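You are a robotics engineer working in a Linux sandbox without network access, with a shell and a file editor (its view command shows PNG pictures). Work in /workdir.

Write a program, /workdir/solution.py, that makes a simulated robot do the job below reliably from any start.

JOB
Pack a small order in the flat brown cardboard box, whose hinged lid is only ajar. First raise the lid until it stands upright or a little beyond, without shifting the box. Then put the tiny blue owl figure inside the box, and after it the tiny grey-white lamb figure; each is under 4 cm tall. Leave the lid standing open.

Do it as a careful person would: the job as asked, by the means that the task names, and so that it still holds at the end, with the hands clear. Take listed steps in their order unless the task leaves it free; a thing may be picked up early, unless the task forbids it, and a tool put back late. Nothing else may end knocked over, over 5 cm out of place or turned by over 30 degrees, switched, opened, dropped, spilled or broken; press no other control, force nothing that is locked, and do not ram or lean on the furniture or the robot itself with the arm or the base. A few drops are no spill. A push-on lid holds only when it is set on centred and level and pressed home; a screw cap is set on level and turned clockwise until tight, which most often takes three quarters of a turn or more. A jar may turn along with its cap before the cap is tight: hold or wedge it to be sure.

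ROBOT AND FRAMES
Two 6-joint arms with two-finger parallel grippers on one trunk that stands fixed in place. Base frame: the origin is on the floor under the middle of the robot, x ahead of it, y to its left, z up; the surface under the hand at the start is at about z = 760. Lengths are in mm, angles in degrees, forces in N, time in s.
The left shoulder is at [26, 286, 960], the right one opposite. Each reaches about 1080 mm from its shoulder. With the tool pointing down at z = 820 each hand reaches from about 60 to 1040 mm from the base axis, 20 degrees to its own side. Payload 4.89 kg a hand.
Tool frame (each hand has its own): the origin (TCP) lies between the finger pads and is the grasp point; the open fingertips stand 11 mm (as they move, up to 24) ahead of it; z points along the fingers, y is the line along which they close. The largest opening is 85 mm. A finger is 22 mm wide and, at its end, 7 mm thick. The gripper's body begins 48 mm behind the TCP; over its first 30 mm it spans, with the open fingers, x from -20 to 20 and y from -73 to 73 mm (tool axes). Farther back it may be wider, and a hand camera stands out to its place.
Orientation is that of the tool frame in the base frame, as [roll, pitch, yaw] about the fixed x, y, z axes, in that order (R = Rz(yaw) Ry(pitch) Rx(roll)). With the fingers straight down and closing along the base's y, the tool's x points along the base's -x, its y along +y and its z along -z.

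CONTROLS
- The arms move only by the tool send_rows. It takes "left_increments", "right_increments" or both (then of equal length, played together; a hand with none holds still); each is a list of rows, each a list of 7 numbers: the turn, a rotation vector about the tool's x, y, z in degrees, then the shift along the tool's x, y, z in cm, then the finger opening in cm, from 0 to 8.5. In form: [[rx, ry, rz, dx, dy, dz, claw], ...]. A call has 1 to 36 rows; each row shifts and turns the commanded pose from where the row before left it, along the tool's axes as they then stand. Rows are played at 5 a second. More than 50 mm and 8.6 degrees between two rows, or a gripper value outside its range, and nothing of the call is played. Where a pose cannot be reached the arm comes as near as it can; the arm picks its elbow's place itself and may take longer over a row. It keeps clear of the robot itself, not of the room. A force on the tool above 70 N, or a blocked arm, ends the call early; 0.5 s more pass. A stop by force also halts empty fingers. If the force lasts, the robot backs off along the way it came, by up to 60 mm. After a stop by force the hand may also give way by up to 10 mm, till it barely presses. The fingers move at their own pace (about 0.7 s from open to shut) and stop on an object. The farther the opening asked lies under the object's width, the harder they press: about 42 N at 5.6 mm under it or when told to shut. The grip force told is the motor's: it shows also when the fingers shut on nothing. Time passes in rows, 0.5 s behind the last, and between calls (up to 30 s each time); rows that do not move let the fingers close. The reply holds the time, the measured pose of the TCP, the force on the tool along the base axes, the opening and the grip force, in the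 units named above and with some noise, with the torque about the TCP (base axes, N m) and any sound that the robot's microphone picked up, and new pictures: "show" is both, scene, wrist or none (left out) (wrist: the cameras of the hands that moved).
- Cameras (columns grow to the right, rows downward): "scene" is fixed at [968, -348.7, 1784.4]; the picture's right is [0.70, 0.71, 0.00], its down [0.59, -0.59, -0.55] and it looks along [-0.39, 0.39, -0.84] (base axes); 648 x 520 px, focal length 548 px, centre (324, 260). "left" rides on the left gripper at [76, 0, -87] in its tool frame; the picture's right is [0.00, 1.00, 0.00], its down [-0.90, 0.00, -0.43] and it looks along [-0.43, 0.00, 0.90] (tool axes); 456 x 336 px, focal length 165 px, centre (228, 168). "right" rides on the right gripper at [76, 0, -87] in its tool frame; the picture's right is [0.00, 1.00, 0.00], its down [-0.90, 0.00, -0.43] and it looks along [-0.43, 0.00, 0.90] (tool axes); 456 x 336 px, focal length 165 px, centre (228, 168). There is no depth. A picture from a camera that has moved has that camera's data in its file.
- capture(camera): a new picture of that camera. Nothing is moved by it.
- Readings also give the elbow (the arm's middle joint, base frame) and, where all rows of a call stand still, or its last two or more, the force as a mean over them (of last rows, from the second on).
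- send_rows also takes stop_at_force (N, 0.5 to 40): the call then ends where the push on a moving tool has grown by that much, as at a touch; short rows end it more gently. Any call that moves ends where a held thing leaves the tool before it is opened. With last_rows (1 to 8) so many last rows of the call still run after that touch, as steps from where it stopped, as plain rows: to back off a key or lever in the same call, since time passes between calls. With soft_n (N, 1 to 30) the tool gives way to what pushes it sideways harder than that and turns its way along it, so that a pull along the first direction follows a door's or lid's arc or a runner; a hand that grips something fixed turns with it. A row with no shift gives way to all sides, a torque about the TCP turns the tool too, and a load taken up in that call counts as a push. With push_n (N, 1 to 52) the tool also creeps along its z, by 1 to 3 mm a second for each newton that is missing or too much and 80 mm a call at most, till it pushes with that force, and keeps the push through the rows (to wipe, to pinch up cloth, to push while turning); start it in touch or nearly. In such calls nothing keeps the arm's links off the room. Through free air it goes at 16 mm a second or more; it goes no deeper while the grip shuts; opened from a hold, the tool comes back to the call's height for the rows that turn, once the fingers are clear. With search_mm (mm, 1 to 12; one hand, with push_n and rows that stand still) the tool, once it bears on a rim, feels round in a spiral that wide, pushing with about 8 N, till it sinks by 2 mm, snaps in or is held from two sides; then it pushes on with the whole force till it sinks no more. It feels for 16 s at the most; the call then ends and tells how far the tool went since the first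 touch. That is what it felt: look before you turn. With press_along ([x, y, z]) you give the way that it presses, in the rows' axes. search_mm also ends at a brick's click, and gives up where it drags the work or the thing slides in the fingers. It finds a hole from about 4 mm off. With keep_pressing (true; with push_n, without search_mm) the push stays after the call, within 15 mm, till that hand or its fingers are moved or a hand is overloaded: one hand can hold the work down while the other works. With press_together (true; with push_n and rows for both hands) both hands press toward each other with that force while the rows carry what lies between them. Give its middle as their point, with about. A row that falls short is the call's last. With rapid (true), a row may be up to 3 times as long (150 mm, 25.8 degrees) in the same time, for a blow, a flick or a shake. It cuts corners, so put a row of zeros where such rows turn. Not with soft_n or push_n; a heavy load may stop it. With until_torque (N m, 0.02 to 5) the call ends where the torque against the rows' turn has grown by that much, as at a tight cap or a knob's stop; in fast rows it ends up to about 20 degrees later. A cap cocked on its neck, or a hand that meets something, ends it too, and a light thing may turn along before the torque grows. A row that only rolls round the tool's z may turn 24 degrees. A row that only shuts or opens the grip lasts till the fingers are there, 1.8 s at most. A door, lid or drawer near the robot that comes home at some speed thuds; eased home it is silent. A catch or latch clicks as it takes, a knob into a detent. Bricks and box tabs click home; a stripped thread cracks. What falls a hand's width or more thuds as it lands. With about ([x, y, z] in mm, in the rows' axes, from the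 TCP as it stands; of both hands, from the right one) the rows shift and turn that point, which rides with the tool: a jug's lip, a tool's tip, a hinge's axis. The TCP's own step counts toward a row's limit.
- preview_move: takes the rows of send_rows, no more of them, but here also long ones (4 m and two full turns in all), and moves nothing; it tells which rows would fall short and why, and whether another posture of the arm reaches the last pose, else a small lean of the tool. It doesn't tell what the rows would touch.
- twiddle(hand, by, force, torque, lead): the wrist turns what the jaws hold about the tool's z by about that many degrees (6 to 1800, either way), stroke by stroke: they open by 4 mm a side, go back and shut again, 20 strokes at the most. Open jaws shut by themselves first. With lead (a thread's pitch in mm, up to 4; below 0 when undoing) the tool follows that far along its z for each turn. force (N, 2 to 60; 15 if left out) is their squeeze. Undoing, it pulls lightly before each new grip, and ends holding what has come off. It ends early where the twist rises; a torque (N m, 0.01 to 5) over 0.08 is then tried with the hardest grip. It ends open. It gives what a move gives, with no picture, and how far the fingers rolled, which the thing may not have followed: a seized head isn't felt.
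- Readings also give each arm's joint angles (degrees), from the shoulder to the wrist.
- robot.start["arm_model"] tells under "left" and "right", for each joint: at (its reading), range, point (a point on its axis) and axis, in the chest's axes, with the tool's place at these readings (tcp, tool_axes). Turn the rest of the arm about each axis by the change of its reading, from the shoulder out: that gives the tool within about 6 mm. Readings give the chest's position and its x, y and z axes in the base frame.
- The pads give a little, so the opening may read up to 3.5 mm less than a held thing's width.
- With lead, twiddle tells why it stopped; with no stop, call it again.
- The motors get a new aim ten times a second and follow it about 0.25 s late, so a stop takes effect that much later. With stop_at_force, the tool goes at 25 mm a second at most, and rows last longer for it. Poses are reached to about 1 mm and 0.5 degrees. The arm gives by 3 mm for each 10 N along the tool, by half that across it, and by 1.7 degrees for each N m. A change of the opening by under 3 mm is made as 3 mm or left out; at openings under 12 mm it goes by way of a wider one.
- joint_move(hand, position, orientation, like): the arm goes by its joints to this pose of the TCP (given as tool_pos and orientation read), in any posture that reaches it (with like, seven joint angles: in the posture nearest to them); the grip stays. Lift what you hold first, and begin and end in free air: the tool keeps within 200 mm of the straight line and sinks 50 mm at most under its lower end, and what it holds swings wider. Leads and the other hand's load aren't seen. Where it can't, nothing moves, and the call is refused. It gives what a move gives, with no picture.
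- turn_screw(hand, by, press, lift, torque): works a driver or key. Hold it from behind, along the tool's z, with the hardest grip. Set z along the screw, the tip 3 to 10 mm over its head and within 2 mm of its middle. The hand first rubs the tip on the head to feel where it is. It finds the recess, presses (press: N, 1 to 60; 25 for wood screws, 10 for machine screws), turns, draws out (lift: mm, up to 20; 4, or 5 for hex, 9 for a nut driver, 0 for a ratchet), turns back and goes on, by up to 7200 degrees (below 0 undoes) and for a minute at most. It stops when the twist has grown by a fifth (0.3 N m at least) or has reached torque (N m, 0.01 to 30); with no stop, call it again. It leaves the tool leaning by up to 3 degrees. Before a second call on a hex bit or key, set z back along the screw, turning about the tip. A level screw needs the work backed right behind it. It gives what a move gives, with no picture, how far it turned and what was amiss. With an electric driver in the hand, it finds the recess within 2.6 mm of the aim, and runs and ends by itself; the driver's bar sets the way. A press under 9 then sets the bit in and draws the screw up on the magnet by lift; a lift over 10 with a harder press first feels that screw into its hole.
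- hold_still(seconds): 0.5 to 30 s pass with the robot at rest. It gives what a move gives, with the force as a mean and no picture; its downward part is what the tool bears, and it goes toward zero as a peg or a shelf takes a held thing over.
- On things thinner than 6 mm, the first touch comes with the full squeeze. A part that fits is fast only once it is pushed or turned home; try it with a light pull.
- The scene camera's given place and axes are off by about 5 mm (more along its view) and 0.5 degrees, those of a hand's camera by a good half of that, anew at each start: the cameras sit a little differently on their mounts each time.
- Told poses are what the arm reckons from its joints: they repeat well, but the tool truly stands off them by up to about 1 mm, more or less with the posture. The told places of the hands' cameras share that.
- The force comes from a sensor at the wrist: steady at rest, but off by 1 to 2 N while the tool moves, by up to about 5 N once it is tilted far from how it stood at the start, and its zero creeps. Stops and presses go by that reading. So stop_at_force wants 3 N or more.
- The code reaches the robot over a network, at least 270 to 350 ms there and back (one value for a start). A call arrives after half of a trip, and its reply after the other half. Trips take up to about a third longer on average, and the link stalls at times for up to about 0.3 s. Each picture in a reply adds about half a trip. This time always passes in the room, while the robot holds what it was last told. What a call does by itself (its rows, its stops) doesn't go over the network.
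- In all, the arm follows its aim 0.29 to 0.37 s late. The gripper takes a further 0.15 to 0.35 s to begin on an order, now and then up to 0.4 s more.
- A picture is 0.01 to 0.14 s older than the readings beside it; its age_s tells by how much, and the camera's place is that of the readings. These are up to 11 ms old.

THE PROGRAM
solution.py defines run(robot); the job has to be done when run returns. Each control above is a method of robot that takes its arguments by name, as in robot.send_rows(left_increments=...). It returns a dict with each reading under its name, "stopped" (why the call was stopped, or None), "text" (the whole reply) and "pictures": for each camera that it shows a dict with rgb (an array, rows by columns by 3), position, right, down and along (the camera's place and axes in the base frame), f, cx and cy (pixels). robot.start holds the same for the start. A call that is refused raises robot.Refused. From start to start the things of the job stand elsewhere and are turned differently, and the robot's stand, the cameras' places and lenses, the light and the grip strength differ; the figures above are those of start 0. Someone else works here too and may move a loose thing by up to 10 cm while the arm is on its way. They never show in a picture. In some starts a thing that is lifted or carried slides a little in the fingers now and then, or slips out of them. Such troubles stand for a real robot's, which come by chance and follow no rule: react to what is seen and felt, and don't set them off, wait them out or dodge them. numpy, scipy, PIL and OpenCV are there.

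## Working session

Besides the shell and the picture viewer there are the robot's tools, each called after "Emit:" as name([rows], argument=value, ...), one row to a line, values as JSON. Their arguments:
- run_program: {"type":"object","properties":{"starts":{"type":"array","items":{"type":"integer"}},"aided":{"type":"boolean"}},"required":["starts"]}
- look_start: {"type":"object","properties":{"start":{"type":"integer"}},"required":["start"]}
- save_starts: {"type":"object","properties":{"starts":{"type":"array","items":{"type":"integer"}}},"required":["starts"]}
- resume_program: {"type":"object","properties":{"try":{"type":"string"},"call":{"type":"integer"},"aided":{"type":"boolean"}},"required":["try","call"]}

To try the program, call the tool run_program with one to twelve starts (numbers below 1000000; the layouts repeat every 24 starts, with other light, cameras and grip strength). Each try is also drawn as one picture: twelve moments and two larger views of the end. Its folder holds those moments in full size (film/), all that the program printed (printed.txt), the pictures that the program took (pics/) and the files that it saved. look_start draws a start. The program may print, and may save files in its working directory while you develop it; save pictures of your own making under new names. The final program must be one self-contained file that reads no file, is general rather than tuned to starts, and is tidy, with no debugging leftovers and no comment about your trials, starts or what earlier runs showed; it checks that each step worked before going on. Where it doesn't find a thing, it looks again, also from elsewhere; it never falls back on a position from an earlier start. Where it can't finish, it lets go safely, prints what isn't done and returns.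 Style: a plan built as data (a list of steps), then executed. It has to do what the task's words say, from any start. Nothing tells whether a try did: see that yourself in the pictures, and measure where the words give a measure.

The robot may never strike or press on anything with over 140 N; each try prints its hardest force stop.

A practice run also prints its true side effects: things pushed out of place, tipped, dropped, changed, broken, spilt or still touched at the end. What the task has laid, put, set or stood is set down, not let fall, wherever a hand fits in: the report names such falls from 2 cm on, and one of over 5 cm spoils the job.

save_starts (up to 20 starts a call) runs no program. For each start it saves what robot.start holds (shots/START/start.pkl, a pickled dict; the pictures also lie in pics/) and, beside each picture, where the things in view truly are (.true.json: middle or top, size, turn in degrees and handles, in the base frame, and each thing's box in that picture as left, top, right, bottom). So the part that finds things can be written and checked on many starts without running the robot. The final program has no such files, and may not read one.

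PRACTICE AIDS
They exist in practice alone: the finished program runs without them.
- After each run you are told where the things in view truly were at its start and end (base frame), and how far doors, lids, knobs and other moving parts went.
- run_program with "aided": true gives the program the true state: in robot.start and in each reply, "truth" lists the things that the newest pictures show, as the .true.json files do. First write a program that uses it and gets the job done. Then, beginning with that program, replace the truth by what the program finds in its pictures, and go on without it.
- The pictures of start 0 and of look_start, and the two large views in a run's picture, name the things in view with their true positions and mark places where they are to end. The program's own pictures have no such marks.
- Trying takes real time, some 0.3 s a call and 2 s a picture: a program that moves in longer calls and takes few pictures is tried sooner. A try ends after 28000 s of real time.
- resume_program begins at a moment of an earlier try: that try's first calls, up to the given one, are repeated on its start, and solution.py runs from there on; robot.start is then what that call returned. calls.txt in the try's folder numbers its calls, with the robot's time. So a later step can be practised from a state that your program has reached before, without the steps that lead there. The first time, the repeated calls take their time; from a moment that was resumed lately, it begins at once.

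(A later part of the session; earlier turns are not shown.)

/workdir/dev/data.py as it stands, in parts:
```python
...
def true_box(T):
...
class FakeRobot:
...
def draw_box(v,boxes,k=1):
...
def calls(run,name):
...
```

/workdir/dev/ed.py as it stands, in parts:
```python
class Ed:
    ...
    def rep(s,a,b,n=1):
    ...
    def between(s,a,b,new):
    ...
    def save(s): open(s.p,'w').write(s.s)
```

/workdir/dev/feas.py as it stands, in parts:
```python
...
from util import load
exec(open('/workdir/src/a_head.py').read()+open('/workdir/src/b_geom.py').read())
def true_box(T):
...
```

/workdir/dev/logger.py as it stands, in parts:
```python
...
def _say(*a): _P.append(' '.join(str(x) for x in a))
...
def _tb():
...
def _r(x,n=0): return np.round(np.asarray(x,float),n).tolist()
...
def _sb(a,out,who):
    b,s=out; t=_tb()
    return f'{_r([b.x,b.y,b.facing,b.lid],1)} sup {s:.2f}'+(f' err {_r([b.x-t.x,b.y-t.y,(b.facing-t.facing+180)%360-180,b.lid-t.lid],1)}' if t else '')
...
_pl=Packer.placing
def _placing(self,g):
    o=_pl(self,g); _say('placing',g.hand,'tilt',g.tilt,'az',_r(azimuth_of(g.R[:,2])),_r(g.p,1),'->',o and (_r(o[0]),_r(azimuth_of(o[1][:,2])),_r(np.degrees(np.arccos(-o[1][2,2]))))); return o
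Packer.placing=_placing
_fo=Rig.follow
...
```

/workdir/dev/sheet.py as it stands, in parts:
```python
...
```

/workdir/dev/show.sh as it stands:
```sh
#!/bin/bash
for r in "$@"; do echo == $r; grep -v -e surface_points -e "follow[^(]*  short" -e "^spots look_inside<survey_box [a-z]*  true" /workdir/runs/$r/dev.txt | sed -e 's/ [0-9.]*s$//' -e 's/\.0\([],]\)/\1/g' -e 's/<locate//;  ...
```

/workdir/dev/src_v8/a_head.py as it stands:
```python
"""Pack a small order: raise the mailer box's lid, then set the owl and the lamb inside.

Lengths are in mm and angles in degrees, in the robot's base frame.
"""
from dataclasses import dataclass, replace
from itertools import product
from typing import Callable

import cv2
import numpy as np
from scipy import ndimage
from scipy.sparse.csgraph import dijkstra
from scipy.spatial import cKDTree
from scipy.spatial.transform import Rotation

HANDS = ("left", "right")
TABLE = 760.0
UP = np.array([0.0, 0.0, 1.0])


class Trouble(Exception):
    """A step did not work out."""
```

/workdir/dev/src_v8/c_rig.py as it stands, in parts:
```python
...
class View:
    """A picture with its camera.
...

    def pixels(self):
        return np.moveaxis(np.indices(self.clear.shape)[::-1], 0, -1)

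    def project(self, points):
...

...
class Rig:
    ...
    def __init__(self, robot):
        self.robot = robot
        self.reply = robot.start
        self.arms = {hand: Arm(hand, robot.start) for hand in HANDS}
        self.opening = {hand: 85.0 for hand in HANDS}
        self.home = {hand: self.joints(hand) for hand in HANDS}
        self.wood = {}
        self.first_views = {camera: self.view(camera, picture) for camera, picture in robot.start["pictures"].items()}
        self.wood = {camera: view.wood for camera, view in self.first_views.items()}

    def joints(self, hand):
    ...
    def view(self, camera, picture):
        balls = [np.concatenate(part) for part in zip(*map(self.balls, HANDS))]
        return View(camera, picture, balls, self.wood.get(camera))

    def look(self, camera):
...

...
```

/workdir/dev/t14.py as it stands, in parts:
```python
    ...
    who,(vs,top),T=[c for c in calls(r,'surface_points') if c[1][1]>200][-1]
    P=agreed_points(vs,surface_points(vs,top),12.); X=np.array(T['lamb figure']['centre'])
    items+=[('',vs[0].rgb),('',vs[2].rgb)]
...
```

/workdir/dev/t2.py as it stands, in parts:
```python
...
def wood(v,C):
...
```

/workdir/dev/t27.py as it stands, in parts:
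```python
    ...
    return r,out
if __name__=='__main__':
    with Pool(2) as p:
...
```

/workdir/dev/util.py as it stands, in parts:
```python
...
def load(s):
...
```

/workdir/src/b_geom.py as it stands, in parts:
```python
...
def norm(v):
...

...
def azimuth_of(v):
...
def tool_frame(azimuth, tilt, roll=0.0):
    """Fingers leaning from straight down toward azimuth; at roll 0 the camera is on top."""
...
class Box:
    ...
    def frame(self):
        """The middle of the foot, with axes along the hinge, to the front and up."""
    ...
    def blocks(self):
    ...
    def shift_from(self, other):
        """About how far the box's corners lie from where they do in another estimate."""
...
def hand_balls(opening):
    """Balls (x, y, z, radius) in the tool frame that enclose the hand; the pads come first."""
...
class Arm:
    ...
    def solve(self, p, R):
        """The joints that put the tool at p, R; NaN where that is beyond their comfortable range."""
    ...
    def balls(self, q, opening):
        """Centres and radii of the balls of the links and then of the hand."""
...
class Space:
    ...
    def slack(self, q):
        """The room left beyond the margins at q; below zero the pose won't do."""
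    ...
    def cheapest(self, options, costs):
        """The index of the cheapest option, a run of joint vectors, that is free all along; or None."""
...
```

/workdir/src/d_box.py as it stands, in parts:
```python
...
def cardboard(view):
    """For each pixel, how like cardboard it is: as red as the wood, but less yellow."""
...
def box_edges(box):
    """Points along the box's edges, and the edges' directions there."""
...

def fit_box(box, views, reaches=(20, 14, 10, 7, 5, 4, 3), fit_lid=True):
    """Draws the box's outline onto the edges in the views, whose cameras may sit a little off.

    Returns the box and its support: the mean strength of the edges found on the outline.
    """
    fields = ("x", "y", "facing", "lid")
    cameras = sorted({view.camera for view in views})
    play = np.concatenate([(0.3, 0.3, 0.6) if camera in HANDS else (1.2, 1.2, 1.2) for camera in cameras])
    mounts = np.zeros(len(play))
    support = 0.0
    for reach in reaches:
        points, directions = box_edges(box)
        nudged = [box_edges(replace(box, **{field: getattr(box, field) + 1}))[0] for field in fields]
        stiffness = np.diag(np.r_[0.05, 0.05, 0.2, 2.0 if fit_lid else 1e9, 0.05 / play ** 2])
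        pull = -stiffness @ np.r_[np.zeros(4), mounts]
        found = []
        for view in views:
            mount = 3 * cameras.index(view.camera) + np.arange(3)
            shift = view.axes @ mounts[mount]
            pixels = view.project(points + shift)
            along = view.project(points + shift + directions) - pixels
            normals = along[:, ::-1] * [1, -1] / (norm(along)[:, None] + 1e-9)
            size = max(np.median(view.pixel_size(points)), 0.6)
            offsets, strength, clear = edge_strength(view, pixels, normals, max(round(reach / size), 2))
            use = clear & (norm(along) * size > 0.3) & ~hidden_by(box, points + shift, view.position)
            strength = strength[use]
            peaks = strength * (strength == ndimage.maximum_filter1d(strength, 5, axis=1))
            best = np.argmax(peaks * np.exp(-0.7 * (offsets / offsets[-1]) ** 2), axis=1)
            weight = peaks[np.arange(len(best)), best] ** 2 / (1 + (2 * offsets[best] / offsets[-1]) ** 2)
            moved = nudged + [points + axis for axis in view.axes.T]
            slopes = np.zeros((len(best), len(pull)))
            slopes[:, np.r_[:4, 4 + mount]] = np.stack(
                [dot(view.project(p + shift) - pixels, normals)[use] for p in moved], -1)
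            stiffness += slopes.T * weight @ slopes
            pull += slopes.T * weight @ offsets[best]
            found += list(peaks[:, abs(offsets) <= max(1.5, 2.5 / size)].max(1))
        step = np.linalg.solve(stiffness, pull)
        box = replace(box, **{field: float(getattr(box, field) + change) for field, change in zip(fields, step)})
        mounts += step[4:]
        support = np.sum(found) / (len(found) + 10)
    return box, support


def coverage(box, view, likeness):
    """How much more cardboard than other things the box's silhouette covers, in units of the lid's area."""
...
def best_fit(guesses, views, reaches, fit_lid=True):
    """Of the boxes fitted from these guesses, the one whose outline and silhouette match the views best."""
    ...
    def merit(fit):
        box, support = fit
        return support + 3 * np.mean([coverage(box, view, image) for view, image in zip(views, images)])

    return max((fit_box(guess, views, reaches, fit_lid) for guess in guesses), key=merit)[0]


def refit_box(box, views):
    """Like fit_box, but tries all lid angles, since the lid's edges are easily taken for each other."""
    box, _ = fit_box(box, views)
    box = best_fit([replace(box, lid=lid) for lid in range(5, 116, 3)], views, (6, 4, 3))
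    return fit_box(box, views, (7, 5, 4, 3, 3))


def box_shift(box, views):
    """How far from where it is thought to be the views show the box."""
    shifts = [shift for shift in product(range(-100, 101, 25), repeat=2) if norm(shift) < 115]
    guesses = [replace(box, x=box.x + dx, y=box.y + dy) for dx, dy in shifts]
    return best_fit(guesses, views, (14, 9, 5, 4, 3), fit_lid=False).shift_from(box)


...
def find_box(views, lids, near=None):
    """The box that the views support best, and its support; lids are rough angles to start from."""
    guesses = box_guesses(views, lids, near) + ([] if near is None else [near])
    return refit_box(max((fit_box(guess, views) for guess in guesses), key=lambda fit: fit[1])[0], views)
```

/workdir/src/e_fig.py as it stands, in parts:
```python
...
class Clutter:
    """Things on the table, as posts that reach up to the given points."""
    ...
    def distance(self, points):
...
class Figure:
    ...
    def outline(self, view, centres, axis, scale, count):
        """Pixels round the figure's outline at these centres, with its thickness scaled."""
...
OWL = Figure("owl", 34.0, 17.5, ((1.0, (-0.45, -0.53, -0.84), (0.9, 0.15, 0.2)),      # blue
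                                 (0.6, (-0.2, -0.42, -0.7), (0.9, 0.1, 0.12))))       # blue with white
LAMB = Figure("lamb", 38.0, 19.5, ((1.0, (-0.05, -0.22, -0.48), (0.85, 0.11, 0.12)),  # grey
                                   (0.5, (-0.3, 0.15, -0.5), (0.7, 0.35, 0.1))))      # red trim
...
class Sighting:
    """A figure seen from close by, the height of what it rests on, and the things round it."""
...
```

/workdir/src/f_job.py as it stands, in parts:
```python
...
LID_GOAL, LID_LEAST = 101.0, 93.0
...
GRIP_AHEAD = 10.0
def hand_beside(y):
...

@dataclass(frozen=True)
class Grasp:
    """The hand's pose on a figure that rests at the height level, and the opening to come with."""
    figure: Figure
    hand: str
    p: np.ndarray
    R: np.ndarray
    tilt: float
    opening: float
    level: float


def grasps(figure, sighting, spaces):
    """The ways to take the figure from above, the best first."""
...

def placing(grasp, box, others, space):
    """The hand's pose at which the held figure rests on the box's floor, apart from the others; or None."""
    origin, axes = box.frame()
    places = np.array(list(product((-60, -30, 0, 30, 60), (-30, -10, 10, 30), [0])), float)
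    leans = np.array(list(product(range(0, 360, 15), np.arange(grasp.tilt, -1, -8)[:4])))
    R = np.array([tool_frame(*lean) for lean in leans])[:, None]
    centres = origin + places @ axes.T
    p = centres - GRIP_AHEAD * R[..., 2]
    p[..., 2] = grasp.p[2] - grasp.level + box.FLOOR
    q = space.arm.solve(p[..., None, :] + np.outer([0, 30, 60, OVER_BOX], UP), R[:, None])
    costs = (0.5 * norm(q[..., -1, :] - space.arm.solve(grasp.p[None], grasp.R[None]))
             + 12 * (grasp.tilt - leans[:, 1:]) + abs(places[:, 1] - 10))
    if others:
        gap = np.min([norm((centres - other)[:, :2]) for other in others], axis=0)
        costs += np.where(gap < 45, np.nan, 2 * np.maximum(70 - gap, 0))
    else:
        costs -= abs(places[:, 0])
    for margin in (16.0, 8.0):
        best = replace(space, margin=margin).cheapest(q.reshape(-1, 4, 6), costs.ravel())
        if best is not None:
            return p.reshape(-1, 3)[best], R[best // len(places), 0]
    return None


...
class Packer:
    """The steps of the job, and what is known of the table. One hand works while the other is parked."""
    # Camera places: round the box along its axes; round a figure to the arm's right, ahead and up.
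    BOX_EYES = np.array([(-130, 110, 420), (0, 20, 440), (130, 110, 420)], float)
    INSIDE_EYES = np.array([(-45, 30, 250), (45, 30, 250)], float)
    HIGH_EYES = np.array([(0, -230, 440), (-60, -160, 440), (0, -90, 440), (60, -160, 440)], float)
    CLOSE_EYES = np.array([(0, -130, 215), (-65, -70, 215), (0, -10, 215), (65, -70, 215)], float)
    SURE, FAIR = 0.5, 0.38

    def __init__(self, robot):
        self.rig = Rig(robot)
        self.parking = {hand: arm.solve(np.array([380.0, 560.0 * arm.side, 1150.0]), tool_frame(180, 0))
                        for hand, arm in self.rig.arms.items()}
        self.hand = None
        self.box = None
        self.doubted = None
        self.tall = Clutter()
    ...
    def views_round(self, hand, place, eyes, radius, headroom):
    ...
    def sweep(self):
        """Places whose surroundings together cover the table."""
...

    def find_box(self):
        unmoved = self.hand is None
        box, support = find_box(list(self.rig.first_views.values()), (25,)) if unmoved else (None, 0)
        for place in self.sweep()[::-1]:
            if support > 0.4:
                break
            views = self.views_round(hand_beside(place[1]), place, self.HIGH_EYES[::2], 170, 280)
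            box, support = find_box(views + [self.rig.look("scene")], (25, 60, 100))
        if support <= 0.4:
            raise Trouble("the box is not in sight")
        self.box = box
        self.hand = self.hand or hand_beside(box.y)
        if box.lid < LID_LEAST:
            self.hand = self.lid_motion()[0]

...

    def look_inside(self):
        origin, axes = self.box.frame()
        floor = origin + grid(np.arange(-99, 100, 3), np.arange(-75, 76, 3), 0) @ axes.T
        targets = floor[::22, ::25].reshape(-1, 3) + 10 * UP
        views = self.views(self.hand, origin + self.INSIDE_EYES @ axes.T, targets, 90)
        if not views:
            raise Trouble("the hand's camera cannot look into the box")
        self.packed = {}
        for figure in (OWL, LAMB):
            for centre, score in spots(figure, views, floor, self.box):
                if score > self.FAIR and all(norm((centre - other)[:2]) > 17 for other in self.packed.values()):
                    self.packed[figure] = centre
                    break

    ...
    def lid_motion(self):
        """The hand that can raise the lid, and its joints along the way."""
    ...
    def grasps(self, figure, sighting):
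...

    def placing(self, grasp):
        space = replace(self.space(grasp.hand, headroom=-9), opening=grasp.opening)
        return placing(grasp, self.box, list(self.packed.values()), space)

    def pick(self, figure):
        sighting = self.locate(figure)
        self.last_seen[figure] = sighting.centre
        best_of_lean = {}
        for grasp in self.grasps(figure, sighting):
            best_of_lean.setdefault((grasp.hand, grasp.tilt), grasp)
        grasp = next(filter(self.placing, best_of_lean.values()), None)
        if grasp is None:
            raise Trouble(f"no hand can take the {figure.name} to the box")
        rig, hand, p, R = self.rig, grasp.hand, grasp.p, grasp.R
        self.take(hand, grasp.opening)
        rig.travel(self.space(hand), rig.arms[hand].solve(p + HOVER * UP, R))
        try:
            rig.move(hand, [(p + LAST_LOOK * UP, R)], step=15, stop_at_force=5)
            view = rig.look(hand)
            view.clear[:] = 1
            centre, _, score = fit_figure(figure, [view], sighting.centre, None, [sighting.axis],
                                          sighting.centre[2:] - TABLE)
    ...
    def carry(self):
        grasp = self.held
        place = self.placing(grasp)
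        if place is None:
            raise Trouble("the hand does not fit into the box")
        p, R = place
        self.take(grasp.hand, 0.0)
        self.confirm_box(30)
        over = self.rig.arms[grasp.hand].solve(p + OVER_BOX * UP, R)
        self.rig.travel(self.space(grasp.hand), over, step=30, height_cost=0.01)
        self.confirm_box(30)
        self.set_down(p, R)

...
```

```bash
cd /workdir; dev/show.sh 010_start42 | head -12;  dev/show.sh 010_start43; for r in 44 45 46 47; do grep -e refit -e box_shift runs/010_start$r/dev.txt | sed -e 's/refit_box [a-z_<]* \[[^]]*\]//' -e 's/box_shift [a-z_<]*/BS/' -e 's/ [0-9.]*s$//' | tr '\n' ';'; echo; done
```

```text
== 010_start42
refit_box find_box<find_box [313.7, -42.9, 104.2, 12.8] sup 0.51 err [-1.7, 0.4, 0.9, -10.8]
refit_box survey_box [312.5, -42.5, 102.9, 23.3] sup 0.57 err [-2.9, 0.8, -0.5, -0.3]
refit_box survey_box [311.3, -40.1, 102.7, 23] sup 0.54 err [-4.1, 3.2, -0.6, -0.6]
shut left 0.0
box_shift confirm_box<raise_lid 4.2 true 6.4
refit_box survey_box [316.4, -44.3, 103.5, 98.7] sup 0.54 err [1.8, -0.8, -0.4, -0.6]
spots guesses owl 0.83@[880, 86, 778] 0.59@[792, 278, 768] 0.55@[760, 318, 778] true [869, 82, 777] tilt 0
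spots locate owl 0.68@[868, 82, 768] 0.50@[784, 182, 768] 0.45@[688, 242, 778] true [869, 82, 777] tilt 0
fit_figure locate owl [866.9, 82.7, 779.8] axis [0, 0, 1] 0.71 true [869, 82, 777] tilt 0
examine locate [866.9, 82.7, 778.3] score 0.71 level 761.3 n 2302
placing left tilt 5 az 0.0 [866, 82.7, 791.2] -> ([338, -9, 792], 75, 5.0)
== 010_start43
refit_box find_box<find_box [349, -27.6, 33.3, 22.7] sup 0.58 err [1.2, 0.4, -0.3, -0.9]
refit_box survey_box [349.6, -24.9, 33.1, 22.9] sup 0.56 err [1.7, 3.2, -0.4, -0.7]
shut right 0.0
box_shift confirm_box<raise_lid 35.6 true 4.4
refit_box survey_box [349.6, -26.1, 33.3, 22.7] sup 0.61 err [1.7, 1.9, -0.2, -0.9]
shut right 0.0
refit_box survey_box [349.6, -27.2, 32.8, 100.4] sup 0.70 err [1.8, 0.9, -0.7, 0.8]
spots guesses owl 1.04@[864, -2, 768] 1.00@[868, -26, 790] 0.44@[736, 718, 790] true [869, -18, 777] tilt 0
spots locate owl 0.79@[868, -18, 778] 0.48@[788, 82, 768] 0.31@[776, 170, 778] true [869, -18, 777] tilt 0
fit_figure locate owl [870.5, -17.4, 779.1] axis [0, 0, 1] 0.77 true [869, -18, 777] tilt 0
examine locate [870.5, -17.4, 777.7] score 0.77 level 760.7 n 1906
placing left tilt 25 az 20.0 [866.5, -18.8, 792.1] -> ([359, -54, 793], -105, 25.0)
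fit_figure pick owl [869.5, -19.1, 777.7] axis [0, 0, 1] 0.88 true [869, -18, 777] tilt 0
shut left 17.3
placing left tilt 25 az 20.0 [865.5, -20.6, 792.1] -> ([359, -54, 793], -105, 25.0)
box_shift confirm_box<carry 17.2 true 3.3
box_shift confirm_box<carry 3.2 true 3.3
follow carry STOP short [0.2, -0.4, 16.2] w 17.3
refit_box survey_box [348.5, -28.9, 33, 100.2] sup 0.73 err [0.6, -0.9, -0.6, 0.5]
spots look_inside owl 0.95@[356, -56, 778] true [358, -57, 780] tilt 0
spots look_inside lamb 0.29@[366, -50, 778] true [991, -107, 779] tilt 0
spots guesses lamb 1.19@[988, -110, 790] 1.19@[988, -86, 768] 0.72@[860, 274, 778] true [991, -107, 779] tilt 0
spots locate lamb 1.09@[996, -102, 768] 0.48@[940, -26, 790] 0.47@[1096, 82, 790] true [991, -107, 779] tilt 0
fit_figure locate lamb [991.7, -105, 783.4] axis [0, 0, 1] 0.85 true [991, -107, 779] tilt 0
examine locate [991.7, -105, 782] score 0.85 level 760.0 n 979
placing right tilt 33 az 40.0 [987.5, -108.5, 791.1] -> ([375, -12, 793], -135, 9.0)
fit_figure pick lamb [990, -105.4, 782] axis [0, 0, 1] 0.96 true [991, -107, 779] tilt 0
shut right 20.5
placing right tilt 33 az 40.0 [985.8, -108.9, 791.1] -> ([375, -12, 793], -135, 9.0)
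box_shift confirm_box<carry 23.8 true 2.2
box_shift confirm_box<carry 3.2 true 2.2
follow carry STOP short [-0.1, -0.4, 18] w 20.5
refit_box survey_box [349.2, -27.7, 32.8, 100.2] sup 0.70 err [1.3, 0.3, -0.7, 0.5]
spots look_inside owl 0.95@[359, -54, 790] true [358, -57, 780] tilt 0
spots look_inside lamb 0.66@[353, -29, 778] true [359, -21, 772] tilt 88
cpu 56
 sup 0.60 err [-1.1, -1.2, 0.2, -0.5]; sup 0.60 err [-3.8, -0.3, 0.2, -0.4];BS 6.1 true 4.2; sup 0.54 err [4.4, -2.4, 0.1, -1.3];BS 3.4 true 5.2;BS 3.4 true 5.2; sup 0.64 err [1.9, -2.4, -0.0, -0.4];BS 3.8 true 3.1;BS 6.0 true 3.1; sup 0.57 err [2.8, 0.4, -0.1, -0.5];
 sup 0.56 err [2.1, 2.4, -0.9, -1.6]; sup 0.53 err [-3.5, 2.5, -0.4, -2.3];BS 4.9 true 5.0; sup 0.57 err [2.3, 3.4, -0.4, 0.0];BS 11.4 true 4.9;BS 4.1 true 4.9; sup 0.64 err [2.8, 4.1, -0.0, -0.3];BS 13.9 true 5.0;BS 1.5 true 5.0; sup 0.63 err [1.3, -3.6, 0.4, 0.3];
 sup 0.60 err [2.2, -3.0, -0.2, -1.1]; sup 0.63 err [2.3, -3.6, 0.1, -1.1];BS 2.3 true 4.5; sup 0.68 err [-0.7, -0.0, 0.2, -0.5];BS 18.5 true 1.1;BS 14.0 true 1.1; sup 0.63 err [1.6, 0.1, -0.2, 1.0];BS 17.8 true 2.0;BS 1.5 true 2.0; sup 0.67 err [-0.7, -1.9, 0.2, -0.8];
 sup 0.65 err [1.4, 0.5, 0.0, -0.4]; sup 0.63 err [0.2, 2.3, 0.0, -0.4];BS 1.1 true 2.4; sup 0.73 err [-0.7, 0.6, -0.4, 0.5];BS 8.0 true 1.7;BS 4.0 true 1.7; sup 0.76 err [3.0, 1.4, -0.2, 1.0];BS 7.1 true 3.8;BS 3.6 true 3.8; sup 0.73 err [1.9, 0.6, -0.7, 0.3];
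```

```bash
cd /workdir/dev; cat > t28.py <<'E'
from data import *
exec(compile(open('/workdir/src/f_job.py').read(),'f_job','exec'))
import json
for s in range(24):
    d,T=load(s); job=Packer(FakeRobot(d)); job.box=replace(true_box(T),lid=101.)
    out=[]
    for F in (OWL,LAMB):
        c=np.array(T[F.name+' figure']['centre'],float); sg=Sighting(c,UP,1,TABLE,Clutter()); best={}
        for g in job.grasps(F,sg): best.setdefault((g.hand,g.tilt),g)
        first=None; o=[]
        for g in list(best.values())[:4]:
            pl=job.placing(g)
            o.append(f'{g.hand[0]}{g.tilt}>'+('-' if pl is None else f'{np.degrees(np.arccos(-pl[1][2,2])):.0f}'))
            if first is None and pl is not None: first=pl
        if F is OWL: job.packed[OWL]=first[0]+GRIP_AHEAD*first[1][:,2]
        out.append(F.name+' '+' '.join(o))
    print(s,np.round([job.box.x,job.box.y,job.box.facing%360]),c[:2],' | '.join(out))
E
python t28.py; cat > t29.py <<'E'
from data import *
who,(b,vs),T=calls('010_start42','refit_box')[0]
f,s=refit_box(b,vs); t=true_box(T); images=[cardboard(x) for x in vs]
b0,_=fit_box(b,vs)
for lid in range(8,33,3):
    g,s=fit_box(replace(b0,lid=lid),vs,(6,4,3)); print(lid,round(g.lid,1),round(s,2),np.round([coverage(g,x,i) for x,i in zip(vs,images)],2))
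def cr(v,bs,r=220): 
    im=draw_box(v,bs,2); u=(v.project(bs[0].frame()[0]+50*UP)*2).astype(int); im=np.pad(im,((r,r),(r,r),(0,0))); u=u.clip(0,np.array(im.shape[1::-1])-2*r); return im[u[1]:u[1]+2*r,u[0]:u[0]+2*r]
row1=np.hstack([cr(v,[t,f]) for v in vs])
who,(b,vs),T=calls('010_start43','box_shift')[0]; t=true_box(T)
shifts = [shift for shift in product(range(-100, 101, 25), repeat=2) if norm(shift) < 115]
f=best_fit([replace(b, x=b.x + dx, y=b.y + dy) for dx, dy in shifts], vs, (14, 9, 5, 4, 3), fit_lid=False)
for g in (fit_box(b,vs,(14,9,5,4,3),False)[0],f): print(g,fit_box(g,vs,(3,),False)[1],[coverage(g,x,cardboard(x)) for x in vs])
row2=np.zeros_like(row1); row2[:336,:456]=draw_box(vs[0],[t,f]); row2[:,880:]=cr(vs[1],[t,f])
cv2.imwrite('s.png',np.vstack([row1,row2])[...,::-1])
E
python t29.py
```

```text
0 [390. -19. 165.] [977.   7.] owl l15>15 l25>17 l33>17 l40>16 | lamb l40>32 r40>32 l33>33 r33>33
1 [339. -69. 207.] [902. -90.] owl l15>15 l25>25 r25>25 r15>15 | lamb r15>15 r25>25 r33>25 r40>24
2 [426. -71. 260.] [1035.  130.] owl l15>- l5>- l25>25 l33>25 | lamb l40>- l33>-
3 [446. -85. 241.] [1019.  147.] owl l15>- l5>- l25>25 l33>25 | lamb l40>24 l33>25 l25>25
4 [368.  64. 273.] [679. -68.] owl l15>- l25>25 r25>25 r15>15 | lamb r15>15 l15>- r5>5 l5>-
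5 [362. -98. 205.] [985. -11.] owl l15>15 l25>25 l5>5 l33>25 | lamb r40>40 r33>33 l40>40 l33>33
6 [ 419. -109.  325.] [ 856. -106.] owl l15>15 l25>25 r25>25 r15>15 | lamb r5>5 r15>15 r25>25 r33>33
7 [318. -65.   5.] [1010.  -89.] owl l15>15 l25>25 r25>25 l33>25 | lamb r40>32 r33>33
8 [456.  90.  40.] [998.   0.] owl l15>15 l25>25 l33>25 l40>24 | lamb r40>32 l40>32 r33>33 l33>33
9 [ 387. -164.   18.] [ 925. -176.] owl l25>25 l33>25 l40>24 | lamb r25>9 r33>9 r40>32
10 [370. 105. 243.] [908. -49.] owl l15>- l25>25 l5>- l33>25 | lamb r15>15 r25>25 r33>33 r40>32
11 [ 434. -131.  254.] [996. -30.] owl r15>15 r25>25 l15>- l25>25 | lamb r40>32 r33>33 l40>24
12 [392.  -5. 311.] [866. -52.] owl l15>15 l25>25 r25>25 r15>15 | lamb r15>15 r25>1 r33>33 r5>5
13 [428.  72.  70.] [ 766. -147.] owl l15>15 l25>25 r25>25 r15>15 | lamb r15>15 r5>- r25>17 r33>33
14 [ 505. -137.  256.] [938. -86.] owl l15>- l25>25 l5>- l33>25 | lamb r25>9 r33>33 r15>15 r40>32
15 [422.  10. 206.] [903. -30.] owl l15>15 l25>25 r25>25 r15>15 | lamb r25>1 r15>15 r33>33 l25>1
16 [326.  23. 313.] [990. -30.] owl l15>15 l25>25 l5>- l33>25 | lamb r40>40 r33>9
17 [417. -75. 290.] [886. -83.] owl l15>15 l25>25 r25>25 r15>15 | lamb r15>15 r25>25 r33>33 r5>5
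18 [315. -43. 104.] [939. -37.] owl l15>15 l25>25 l5>5 l33>25 | lamb r25>25 r33>25 r40>24 l33>9
19 [348. -28.  34.] [ 991. -107.] owl r15>15 r25>25 l15>15 l25>25 | lamb r33>33 r40>40 r25>25
20 [ 561. -140.  167.] [935. -94.] owl l25>25 l33>25 l15>15 l40>24 | lamb r25>9 r15>7 r33>9 r40>32
21 [ 331. -149.  259.] [908. -36.] owl l15>- l25>25 r25>25 r15>15 | lamb r25>25 r15>15 r33>33 l25>17
22 [ 560. -211.   92.] [917. -85.] owl l15>15 l25>17 r15>- l33>17 | lamb r15>- r25>25 r33>25 r40>24
23 [ 442. -108.   46.] [960. -34.] owl l15>15 l25>17 l5>5 l33>17 | lamb r40>32 l40>32 l33>33
8 7.5 0.49 [0.41 0.4  0.24]
11 11.1 0.5 [0.43 0.41 0.24]
14 13.7 0.51 [0.43 0.42 0.24]
17 16.1 0.51 [0.42 0.42 0.24]
20 18.2 0.48 [0.41 0.43 0.24]
23 23.0 0.51 [0.39 0.44 0.24]
26 23.8 0.49 [0.39 0.44 0.24]
29 25.7 0.44 [0.39 0.45 0.24]
32 31.2 0.41 [0.37 0.44 0.24]
Box(x=347.27598506761893, y=-27.142029699642528, facing=33.40687729309517, lid=22.881865219036676) 0.4069195 [np.float64(0.499519827536495), np.float64(0.570032096574312)]
Box(x=328.2523671713877, y=1.6554848780379279, facing=33.96471843873971, lid=22.881865265833092) 0.38579488 [np.float64(0.5153211028608657), np.float64(0.6552028196227057)]
```

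View /workdir/dev/s.png

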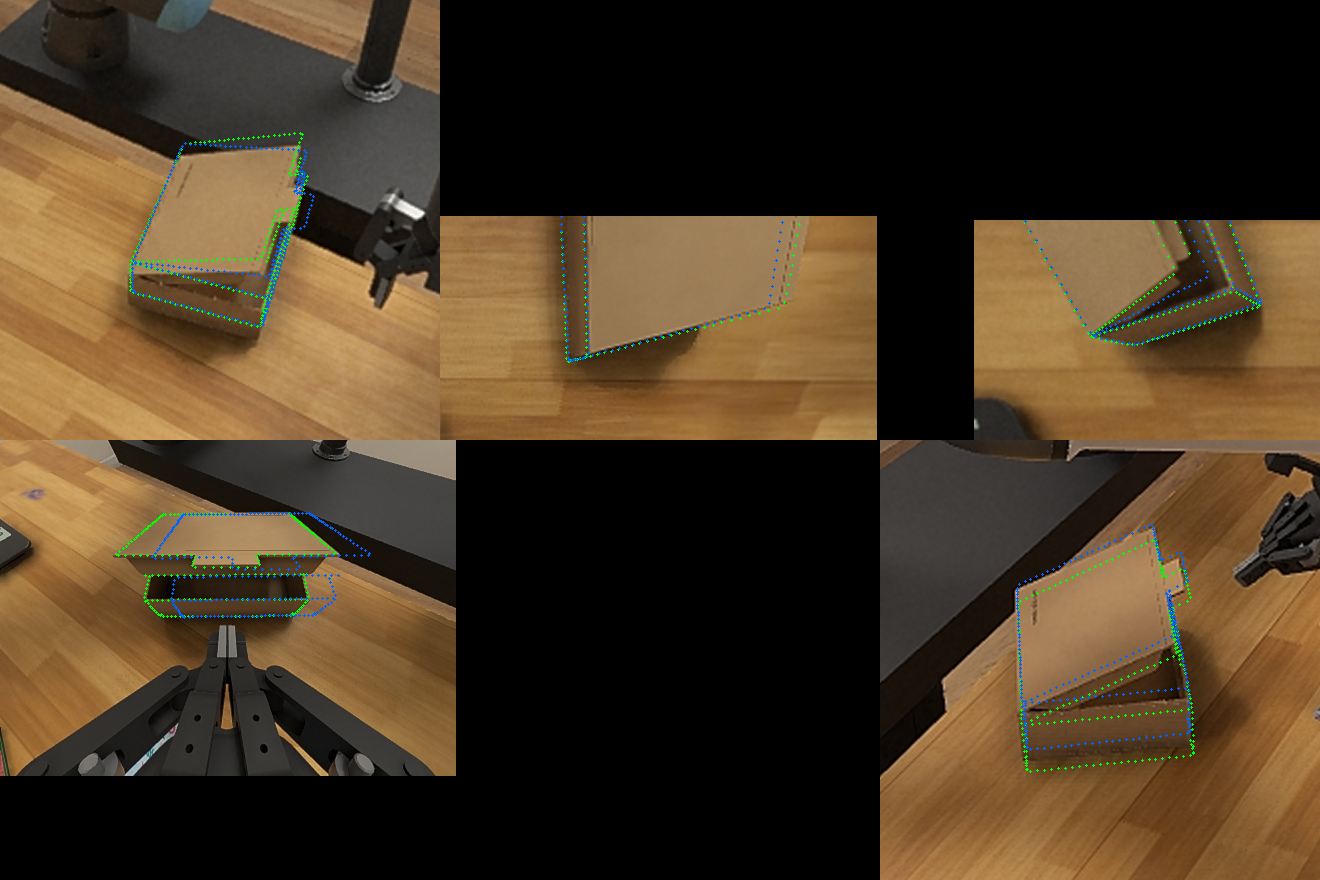

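```bash
cd /workdir; python - <<'E'
import sys; sys.path.insert(0,'dev')
from ed import Ed
e=Ed('src/a_head.py')
e.rep("from dataclasses import dataclass, replace\n","from copy import copy\nfrom dataclasses import dataclass, replace\n")
e.save()
e=Ed('src/c_rig.py')
e.rep('''    def pixels(self):
''','''    def shifted(self, offset):
        """The same picture, with its camera's place corrected."""
        view = copy(self)
        view.position = self.position + offset
        return view

    def pixels(self):
''')
e.rep('''        self.wood = {}
        self.first_views = {camera: self.view(camera, picture) for camera, picture in robot.start["pictures"].items()}
''','''        self.wood = {}
        self.scene_offset = np.zeros(3)
        self.first_views = {camera: self.view(camera, picture) for camera, picture in robot.start["pictures"].items()}
''')
e.rep('''        return View(camera, picture, balls, self.wood.get(camera))
''','''        view = View(camera, picture, balls, self.wood.get(camera))
        return view if camera in HANDS else view.shifted(self.scene_offset)
''')
e.save()
e=Ed('src/d_box.py')
e.rep('''def fit_box(box, views, reaches=(20, 14, 10, 7, 5, 4, 3), fit_lid=True):
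    """Draws the box's outline onto the edges in the views, whose cameras may sit a little off.

    Returns the box and its support: the mean strength of the edges found on the outline.
    """
''','''@dataclass(frozen=True)
class Fit:
    """A box, the mean strength of the edges found on its outline, and the views with their cameras corrected."""
    box: Box
    support: float
    views: list


def fit_box(box, views, reaches=(20, 14, 10, 7, 5, 4, 3), fit_lid=True):
    """Draws the box's outline onto the edges in the views, whose cameras may sit a little off."""
''')
e.rep('''    mounts = np.zeros(len(play))
    support = 0.0
''','''    mounts = np.zeros(len(play))
    slots = [3 * cameras.index(view.camera) + np.arange(3) for view in views]
    found = []
''')
e.rep('''        for view in views:
            mount = 3 * cameras.index(view.camera) + np.arange(3)
            shift = view.axes @ mounts[mount]
''','''        for view, slot in zip(views, slots):
            shift = view.axes @ mounts[slot]
''')
e.rep("np.r_[:4, 4 + mount]","np.r_[:4, 4 + slot]")
e.rep('''        support = np.sum(found) / (len(found) + 10)
    return box, support
''','''    corrected = [view.shifted(-view.axes @ mounts[slot]) for view, slot in zip(views, slots)]
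    return Fit(box, np.sum(found) / (len(found) + 10), corrected)
''')
e.rep('''        box, support = fit
        return support + 3 * np.mean([coverage(box, view, image) for view, image in zip(views, images)])

    return max((fit_box(guess, views, reaches, fit_lid) for guess in guesses), key=merit)[0]
''','''        return fit.support + 3 * np.mean([coverage(fit.box, view, image) for view, image in zip(fit.views, images)])

    return max((fit_box(guess, views, reaches, fit_lid) for guess in guesses), key=merit)
''')
e.rep('''    box, _ = fit_box(box, views)
    box = best_fit([replace(box, lid=lid) for lid in range(5, 116, 3)], views, (6, 4, 3))
    return fit_box(box, views, (7, 5, 4, 3, 3))
''','''    fit = fit_box(box, views)
    fit = best_fit([replace(fit.box, lid=lid) for lid in range(5, 116, 3)], fit.views, (6, 4, 3))
    return fit_box(fit.box, fit.views, (7, 5, 4, 3, 3))
''')
e.rep("fit_lid=False).shift_from(box)","fit_lid=False).box.shift_from(box)")
e.rep('''    """The box that the views support best, and its support; lids are rough angles to start from."""
''','''    """The fit that the views support best; lids are rough angles to start from."""
''')
e.rep('''    return refit_box(max((fit_box(guess, views) for guess in guesses), key=lambda fit: fit[1])[0], views)
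''','''    return refit_box(max((fit_box(guess, views) for guess in guesses), key=lambda fit: fit.support).box, views)
''')
e.save()
e=Ed('src/f_job.py')
e.between('    def find_box(self):','    def look_inside(self):','''    def overviews(self):
        """Sets of views that may show the box, each with the rough angles that its lid may have."""
        if self.hand is None:
            yield list(self.rig.first_views.values()), (25,)
        for place in self.sweep()[::-1]:
            views = self.views_round(hand_beside(place[1]), place, self.HIGH_EYES[::2], 170, 280)
            yield views + [self.rig.look("scene")], (25, 60, 100)

    def find_box(self):
        fits = (find_box(views, lids) for views, lids in self.overviews())
        self.box = next((fit.box for fit in fits if fit.support > self.BOX_SEEN), None)
        if self.box is None:
            raise Trouble("the box is not in sight")
        self.hand = self.hand or hand_beside(self.box.y)
        if self.box.lid < LID_LEAST:
            self.hand = self.lid_motion()[0]

    def survey_box(self):
        """Looks at the box from above: where it is, how far its lid is open, and what is in it."""
        for _ in range(3):
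            origin, axes = self.box.frame()
            views = [view for eye in origin + self.BOX_EYES @ axes.T
                     for view in self.views(self.hand, eye[None], box_edges(self.box)[0][::12], 275)]
            views.append(self.rig.look("scene"))
            fit = refit_box(self.box, views)
            if fit.support < self.BOX_CLEAR:
                fit = find_box(views, (25, 50, 75, 100), self.box)
            expected, self.box = self.box, fit.box
            if fit.support > self.BOX_SEEN and fit.box.shift_from(expected) < 40 > 4 * abs(fit.box.lid - expected.lid):
                break
        else:
            self.box = None
            raise Trouble("the box is not where it was")
        self.rig.scene_offset += fit.views[-1].position - views[-1].position
        if self.box.lid >= LID_LEAST:
            self.look_inside()

''')
e.rep('''            if fit.support > self.BOX_SEEN and fit.box.shift_from(expected) < 40 > 4 * abs(fit.box.lid - expected.lid):
                break
''','''            as_expected = fit.box.shift_from(expected) < 40 and abs(fit.box.lid - expected.lid) < 10
            if fit.support > self.BOX_SEEN and as_expected:
                break
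''')
e.rep('''    SURE, FAIR = 0.5, 0.38
''','''    # The least scores at which a figure, and the least supports at which the box, count as seen.
    SURE, FAIR = 0.5, 0.38
    BOX_CLEAR, BOX_SEEN = 0.5, 0.4
''')
# placing: keep the figure upright where possible
e.rep('''def placing(grasp, box, others, space):
    """The hand's pose at which the held figure rests on the box's floor, apart from the others; or None."""
''','''def placing(grasp, box, others, space, lean):
    """The hand's pose at which the held figure rests on the box's floor, apart from the others; or None.

    The figure may be leaned by up to lean from how it was taken.
    """
''')
e.rep("np.arange(grasp.tilt, -1, -8)[:4])))\n    R = np.array([tool_frame(*lean) for lean in leans])[:, None]","np.arange(grasp.tilt, max(grasp.tilt - lean, 0) - 1, -8))))\n    R = np.array([tool_frame(*angles) for angles in leans])[:, None]")
e.rep('''    for margin in (16.0, 8.0):
        best = replace(space, margin=margin).cheapest(q.reshape(-1, 4, 6), costs.ravel())
        if best is not None:
            return p.reshape(-1, 3)[best], R[best // len(places), 0]
    return None
''','''    best = space.cheapest(q.reshape(-1, 4, 6), costs.ravel())
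    return None if best is None else (p.reshape(-1, 3)[best], R[best // len(places), 0])
''')
e.rep('''    def placing(self, grasp):
        space = replace(self.space(grasp.hand, headroom=-9), opening=grasp.opening)
        return placing(grasp, self.box, list(self.packed.values()), space)
''','''    def placing(self, options):
        """Of these grasps the one that sets the figure down most upright and freely, with the hand's pose there."""
        for (lean, margin), grasp in product(((8, 16), (16, 16), (16, 10), (24, 16), (24, 8)), options):
            space = replace(self.space(grasp.hand, margin=margin, headroom=-9), opening=grasp.opening)
            pose = placing(grasp, self.box, list(self.packed.values()), space, lean)
            if pose:
                return grasp, pose
        raise Trouble("no hand can take the figure into the box")
''')
e.rep('''        grasp = next(filter(self.placing, best_of_lean.values()), None)
        if grasp is None:
            raise Trouble(f"no hand can take the {figure.name} to the box")
''','''        grasp, _ = self.placing(best_of_lean.values())
''')
e.rep('''        grasp = self.held
        place = self.placing(grasp)
        if place is None:
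            raise Trouble("the hand does not fit into the box")
        p, R = place
''','''        grasp, (p, R) = self.placing([self.held])
''')
e.save()
e=Ed('dev/logger.py')
e.rep("    b,s=out; t=_tb()","    b,s=out.box,out.support; t=_tb()")
e.between("def _placing(self,g):","Packer.placing=","""def _placing(self,G):
    g,o=_pl(self,G); _say('placing',g.hand,'tilt',g.tilt,'az',_r(azimuth_of(g.R[:,2])),_r(g.p,1),'->',o and (_r(o[0]),_r(azimuth_of(o[1][:,2])),_r(np.degrees(np.arccos(-o[1][2,2]))))); return g,o
""")
e.save()
E
./build.sh logger; cd dev; cat > t28.py <<'E'
from data import *
exec(compile(open('/workdir/src/f_job.py').read(),'f_job','exec'))
from multiprocessing import Pool
def job_(s):
    d,T=load(s); job=Packer(FakeRobot(d)); out=[]; rng=np.random.default_rng(s)
    for k in range(3):
        b=true_box(T); job.box=replace(b,lid=101.+rng.normal(0,1.5),x=b.x+rng.normal(0,4),y=b.y+rng.normal(0,4)); job.packed={}
        for F in (OWL,LAMB):
            c=np.array(T[F.name+' figure']['centre'],float)+rng.normal(0,2,3); sg=Sighting(c,UP,1,TABLE,Clutter()); best={}
            for g in job.grasps(F,sg): best.setdefault((g.hand,g.tilt),g)
            t0=time.time()
            try: g,pl=job.placing(best.values())
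            except Trouble: out.append('FAIL'); continue
            out.append(f'{g.hand[0]}{g.tilt}>{np.degrees(np.arccos(-pl[1][2,2])):.0f}({time.time()-t0:.0f}s)')
            job.packed[F]=pl[0]+GRIP_AHEAD*pl[1][:,2]
    return s,out
if __name__=='__main__':
    with Pool(2) as p:
        for s,o in p.map(job_,range(24)): print(s,*o)
E
OMP_NUM_THREADS=1 python t28.py
```

```text
1384 solution.py
0 l15>15(0s) l40>32(3s) l15>15(0s) l40>32(3s) l25>17(0s) l40>32(3s)
1 l15>15(0s) r15>7(5s) l15>15(0s) r25>25(0s) l15>15(0s) r25>25(0s)
2 r33>25(2s) l33>25(4s) r33>25(2s) FAIL r33>25(2s) FAIL
3 r25>17(3s) l40>24(5s) l25>17(1s) l40>32(6s) r25>17(3s) l40>24(5s)
4 r25>25(1s) r15>7(0s) r25>25(1s) r15>7(0s) r25>25(1s) r15>7(0s)
5 l15>7(0s) r33>25(1s) l15>15(0s) r33>25(1s) l15>7(0s) r33>25(1s)
6 l15>15(0s) r5>5(5s) l15>15(0s) r15>15(5s) l15>15(0s) r5>5(5s)
7 l15>15(0s) r33>17(2s) l15>15(0s) r33>17(2s) l25>25(1s) r40>24(2s)
8 l25>25(1s) l33>17(3s) l15>15(0s) r40>24(1s) l25>25(1s) r33>17(3s)
9 l25>25(0s) r25>9(1s) l25>25(0s) r25>9(1s) l33>25(0s) r25>9(1s)
10 r25>25(2s) r15>7(0s) r25>25(2s) r15>7(0s) r25>25(2s) r15>7(0s)
11 r15>15(0s) r40>24(2s) r15>15(0s) r40>24(2s) r15>15(0s) r40>24(2s)
12 l15>15(0s) r15>15(5s) l15>15(0s) r15>15(5s) l15>15(0s) r15>15(5s)
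13 l15>15(0s) r15>15(5s) l15>15(0s) r15>15(6s) l15>15(0s) r15>15(5s)
14 r25>25(2s) r15>7(1s) r25>17(2s) r25>25(4s) r25>17(2s) r25>25(3s)
15 l15>15(0s) r25>25(0s) l15>15(0s) r25>25(0s) l15>15(0s) r25>25(5s)
16 l15>15(0s) r40>24(2s) l15>15(0s) r40>24(2s) l15>15(0s) r40>24(2s)
17 l15>15(0s) r15>15(5s) l25>25(1s) r15>7(0s) l25>25(1s) r15>7(0s)
18 l15>15(0s) l33>33(5s) l15>15(0s) l25>9(3s) l15>15(0s) l25>9(4s)
19 r15>15(0s) r33>25(2s) r15>15(0s) r33>25(2s) r15>15(0s) r33>25(2s)
20 l25>25(0s) r15>7(0s) l25>25(0s) r15>7(0s) l25>25(0s) r15>7(0s)
21 r25>25(1s) r15>7(0s) r15>15(1s) r25>25(4s) r25>25(1s) r15>7(0s)
22 l15>15(0s) l33>17(5s) l15>15(0s) l33>17(5s) l15>15(0s) l33>17(5s)
23 l15>15(0s) l40>32(1s) l15>15(0s) l40>24(1s) l15>15(0s) r33>25(3s)
```

```bash
cd /workdir/dev; cat > t30.py <<'E'
from data import *
exec(compile(open('/workdir/src/f_job.py').read(),'f_job','exec'))
for s in (2,3,22,9):
    d,T=load(s); job=Packer(FakeRobot(d)); job.box=box=replace(true_box(T),lid=101.)
    c=np.array(T['lamb figure']['centre'],float); best={}
    for g in job.grasps(LAMB,Sighting(c,UP,1,TABLE,Clutter())): best.setdefault((g.hand,g.tilt),g)
    print(s,list(best))
    origin,axes=box.frame(); hand=list(best)[0][0]
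    space=replace(job.space(hand,margin=0,headroom=-99),opening=45.)
    places=np.array(list(product(range(-75,76,15),range(-45,56,20),[0])),float)
    for tilt in (40,33,25,17,9,1,-7,-15,-25):
        R=np.array([tool_frame(a,tilt) for a in range(0,360,10)])[:,None]
        p=origin+places@axes.T-GRIP_AHEAD*R[...,2]; p[...,2]=793
        q=space.arm.solve(p[...,None,:]+np.outer([0,30,60,95],UP),R[:,None])
        sl=np.array([space.slack(x).min(-1) for x in q]); i,j=np.unravel_index(sl.argmax(),sl.shape)
        print('  ',hand,tilt,'best slack',round(sl.max()),'az',i*10,places[j,:2],'n>8',(sl>8).sum(),'n>0',(sl>0).sum(), 'along',sorted(set(places[(sl>8).any(0),0])))
E
python t30.py
```

```text
2 [('left', np.int64(40)), ('left', np.int64(33))]
   left 40 best slack 1 az 90 [45. 15.] n>8 0 n>0 18 along []
   left 33 best slack 5 az 80 [15. 15.] n>8 0 n>0 37 along []
   left 25 best slack 8 az 100 [45. 15.] n>8 1 n>0 54 along [np.float64(45.0)]
   left 17 best slack 1 az 100 [45. 35.] n>8 0 n>0 10 along []
   left 9 best slack -8 az 140 [-60.  35.] n>8 0 n>0 0 along []
   left 1 best slack -18 az 220 [ 75. -25.] n>8 0 n>0 0 along []
   left -7 best slack -10 az 340 [-75.  55.] n>8 0 n>0 0 along []
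   left -15 best slack -2 az 260 [15. 55.] n>8 0 n>0 0 along []
   left -25 best slack 8 az 280 [45. 15.] n>8 1 n>0 53 along [np.float64(45.0)]
3 [('left', np.int64(40)), ('left', np.int64(33)), ('left', np.int64(25))]
   left 40 best slack 1 az 50 [-15.  15.] n>8 0 n>0 17 along []
   left 33 best slack 5 az 60 [30. 15.] n>8 0 n>0 38 along []
   left 25 best slack 5 az 60 [-15.  35.] n>8 0 n>0 50 along []
   left 17 best slack 5 az 330 [60. 15.] n>8 0 n>0 7 along []
   left 9 best slack 6 az 330 [75. 15.] n>8 0 n>0 3 along []
   left 1 best slack -6 az 180 [75. -5.] n>8 0 n>0 0 along []
   left -7 best slack 3 az 150 [75. 15.] n>8 0 n>0 3 along []
   left -15 best slack 7 az 140 [60. 15.] n>8 0 n>0 11 along []
   left -25 best slack 5 az 240 [30. 35.] n>8 0 n>0 56 along []
22 [('right', np.int64(15)), ('right', np.int64(25)), ('right', np.int64(33)), ('right', np.int64(40)), ('left', np.int64(40)), ('left', np.int64(33)), ('left', np.int64(25))]
   right 40 best slack 3 az 340 [15. -5.] n>8 0 n>0 17 along []
   right 33 best slack 5 az 270 [ 0. 15.] n>8 0 n>0 35 along []
   right 25 best slack 5 az 250 [30. 15.] n>8 0 n>0 62 along []
   right 17 best slack 6 az 20 [-45.  15.] n>8 0 n>0 20 along []
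   right 9 best slack 5 az 0 [-60.  15.] n>8 0 n>0 5 along []
   right 1 best slack 0 az 0 [-75.  15.] n>8 0 n>0 2 along []
   right -7 best slack 6 az 180 [-75.  15.] n>8 0 n>0 8 along []
   right -15 best slack 7 az 190 [-60.  15.] n>8 0 n>0 16 along []
   right -25 best slack 6 az 190 [-45.  15.] n>8 0 n>0 67 along []
9 [('right', np.int64(25)), ('right', np.int64(33)), ('right', np.int64(40))]
   right 40 best slack 9 az 240 [ 60. -25.] n>8 5 n>0 67 along [np.float64(0.0), np.float64(15.0), np.float64(30.0), np.float64(45.0), np.float64(60.0)]
   right 33 best slack 11 az 230 [  0. -25.] n>8 26 n>0 139 along [np.float64(-60.0), np.float64(-45.0), np.float64(-30.0), np.float64(-15.0), np.float64(0.0), np.float64(15.0), np.float64(30.0), np.float64(45.0), np.float64(60.0)]
   right 25 best slack 17 az 240 [-15.  -5.] n>8 72 n>0 215 along [np.float64(-45.0), np.float64(-30.0), np.float64(-15.0), np.float64(0.0), np.float64(15.0), np.float64(30.0), np.float64(45.0), np.float64(60.0)]
   right 17 best slack 20 az 190 [15. 15.] n>8 49 n>0 174 along [np.float64(-45.0), np.float64(-30.0), np.float64(-15.0), np.float64(0.0), np.float64(15.0), np.float64(30.0), np.float64(45.0)]
   right 9 best slack 7 az 200 [-30.  35.] n>8 0 n>0 56 along []
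   right 1 best slack -13 az 200 [-60.  55.] n>8 0 n>0 0 along []
   right -7 best slack -1 az 10 [-45.  35.] n>8 0 n>0 0 along []
   right -15 best slack 16 az 30 [15. 15.] n>8 26 n>0 102 along [np.float64(-45.0), np.float64(-30.0), np.float64(-15.0), np.float64(0.0), np.float64(15.0), np.float64(30.0), np.float64(45.0)]
   right -25 best slack 14 az 30 [30. 15.] n>8 20 n>0 161 along [np.float64(-30.0), np.float64(-15.0), np.float64(0.0), np.float64(15.0), np.float64(30.0), np.float64(45.0)]
```

```bash
cd /workdir/dev; cat > t30.py <<'E'
from data import *
exec(compile(open('/workdir/src/f_job.py').read(),'f_job','exec'))
for s in (2,3,22):
    d,T=load(s); job=Packer(FakeRobot(d)); job.box=box=replace(true_box(T),lid=101.)
    hand='left' if s<22 else 'right'
    origin,axes=box.frame()
    space=replace(job.space(hand,margin=-99,headroom=-99),opening=45.)
    places=np.array(list(product(range(-75,76,15),range(-45,56,10),[0])),float)
    for tilt in (40,33,25,17,9):
        R=np.array([tool_frame(a,tilt) for a in range(0,360,10)])[:,None]
        p=origin+places@axes.T-GRIP_AHEAD*R[...,2]; p[...,2]=793
        q=space.arm.solve(p[...,None,:]+np.outer([0,30,60,95],UP),R[:,None])
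        ok=np.array([space.slack(x).min(-1) for x in q])>=0
        C,r=space.arm.balls(q[ok],45.); C=C[...,24:,:]; r=r[24:]
        D=np.array([(b.distance(C)-r).min(1) for b in box.blocks()]) # block, option, ball
        m=D.min((0,2)); i=m.argmax(); blk,ball=np.unravel_index(D[:,i].argmin(),D[:,i].shape); a,j=np.argwhere(ok)[i]
        print(s,tilt,'arm ok',ok.sum(),'hand margin best',round(m.max()),'az',a*10,places[j,:2],'block',blk,'ball',hand_balls(45.)[ball].round(),'n>16',(m>16).sum(),'n>8',(m>8).sum())
E
python t30.py
```

```text
2 40 arm ok 1196 hand margin best 1 az 90 [45. 15.] block 1 ball [  0.   0. -68.  28.] n>16 0 n>8 0
2 33 arm ok 932 hand margin best 5 az 80 [15. 15.] block 1 ball [-42.   0. -90.  27.] n>16 0 n>8 0
2 25 arm ok 588 hand margin best 13 az 80 [15. 25.] block 1 ball [  0.   0. -68.  28.] n>16 0 n>8 35
2 17 arm ok 188 hand margin best 7 az 90 [30. 35.] block 1 ball [  0. -47. -48.  20.] n>16 0 n>8 0Traceback (most recent call last):
  File "/workdir/dev/t30.py", line 16, in <module>
    m=D.min((0,2)); i=m.argmax(); blk,ball=np.unravel_index(D[:,i].argmin(),D[:,i].shape); a,j=np.argwhere(ok)[i]
                      ~~~~~~~~^^
ValueError: attempt to get argmax of an empty sequence
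```

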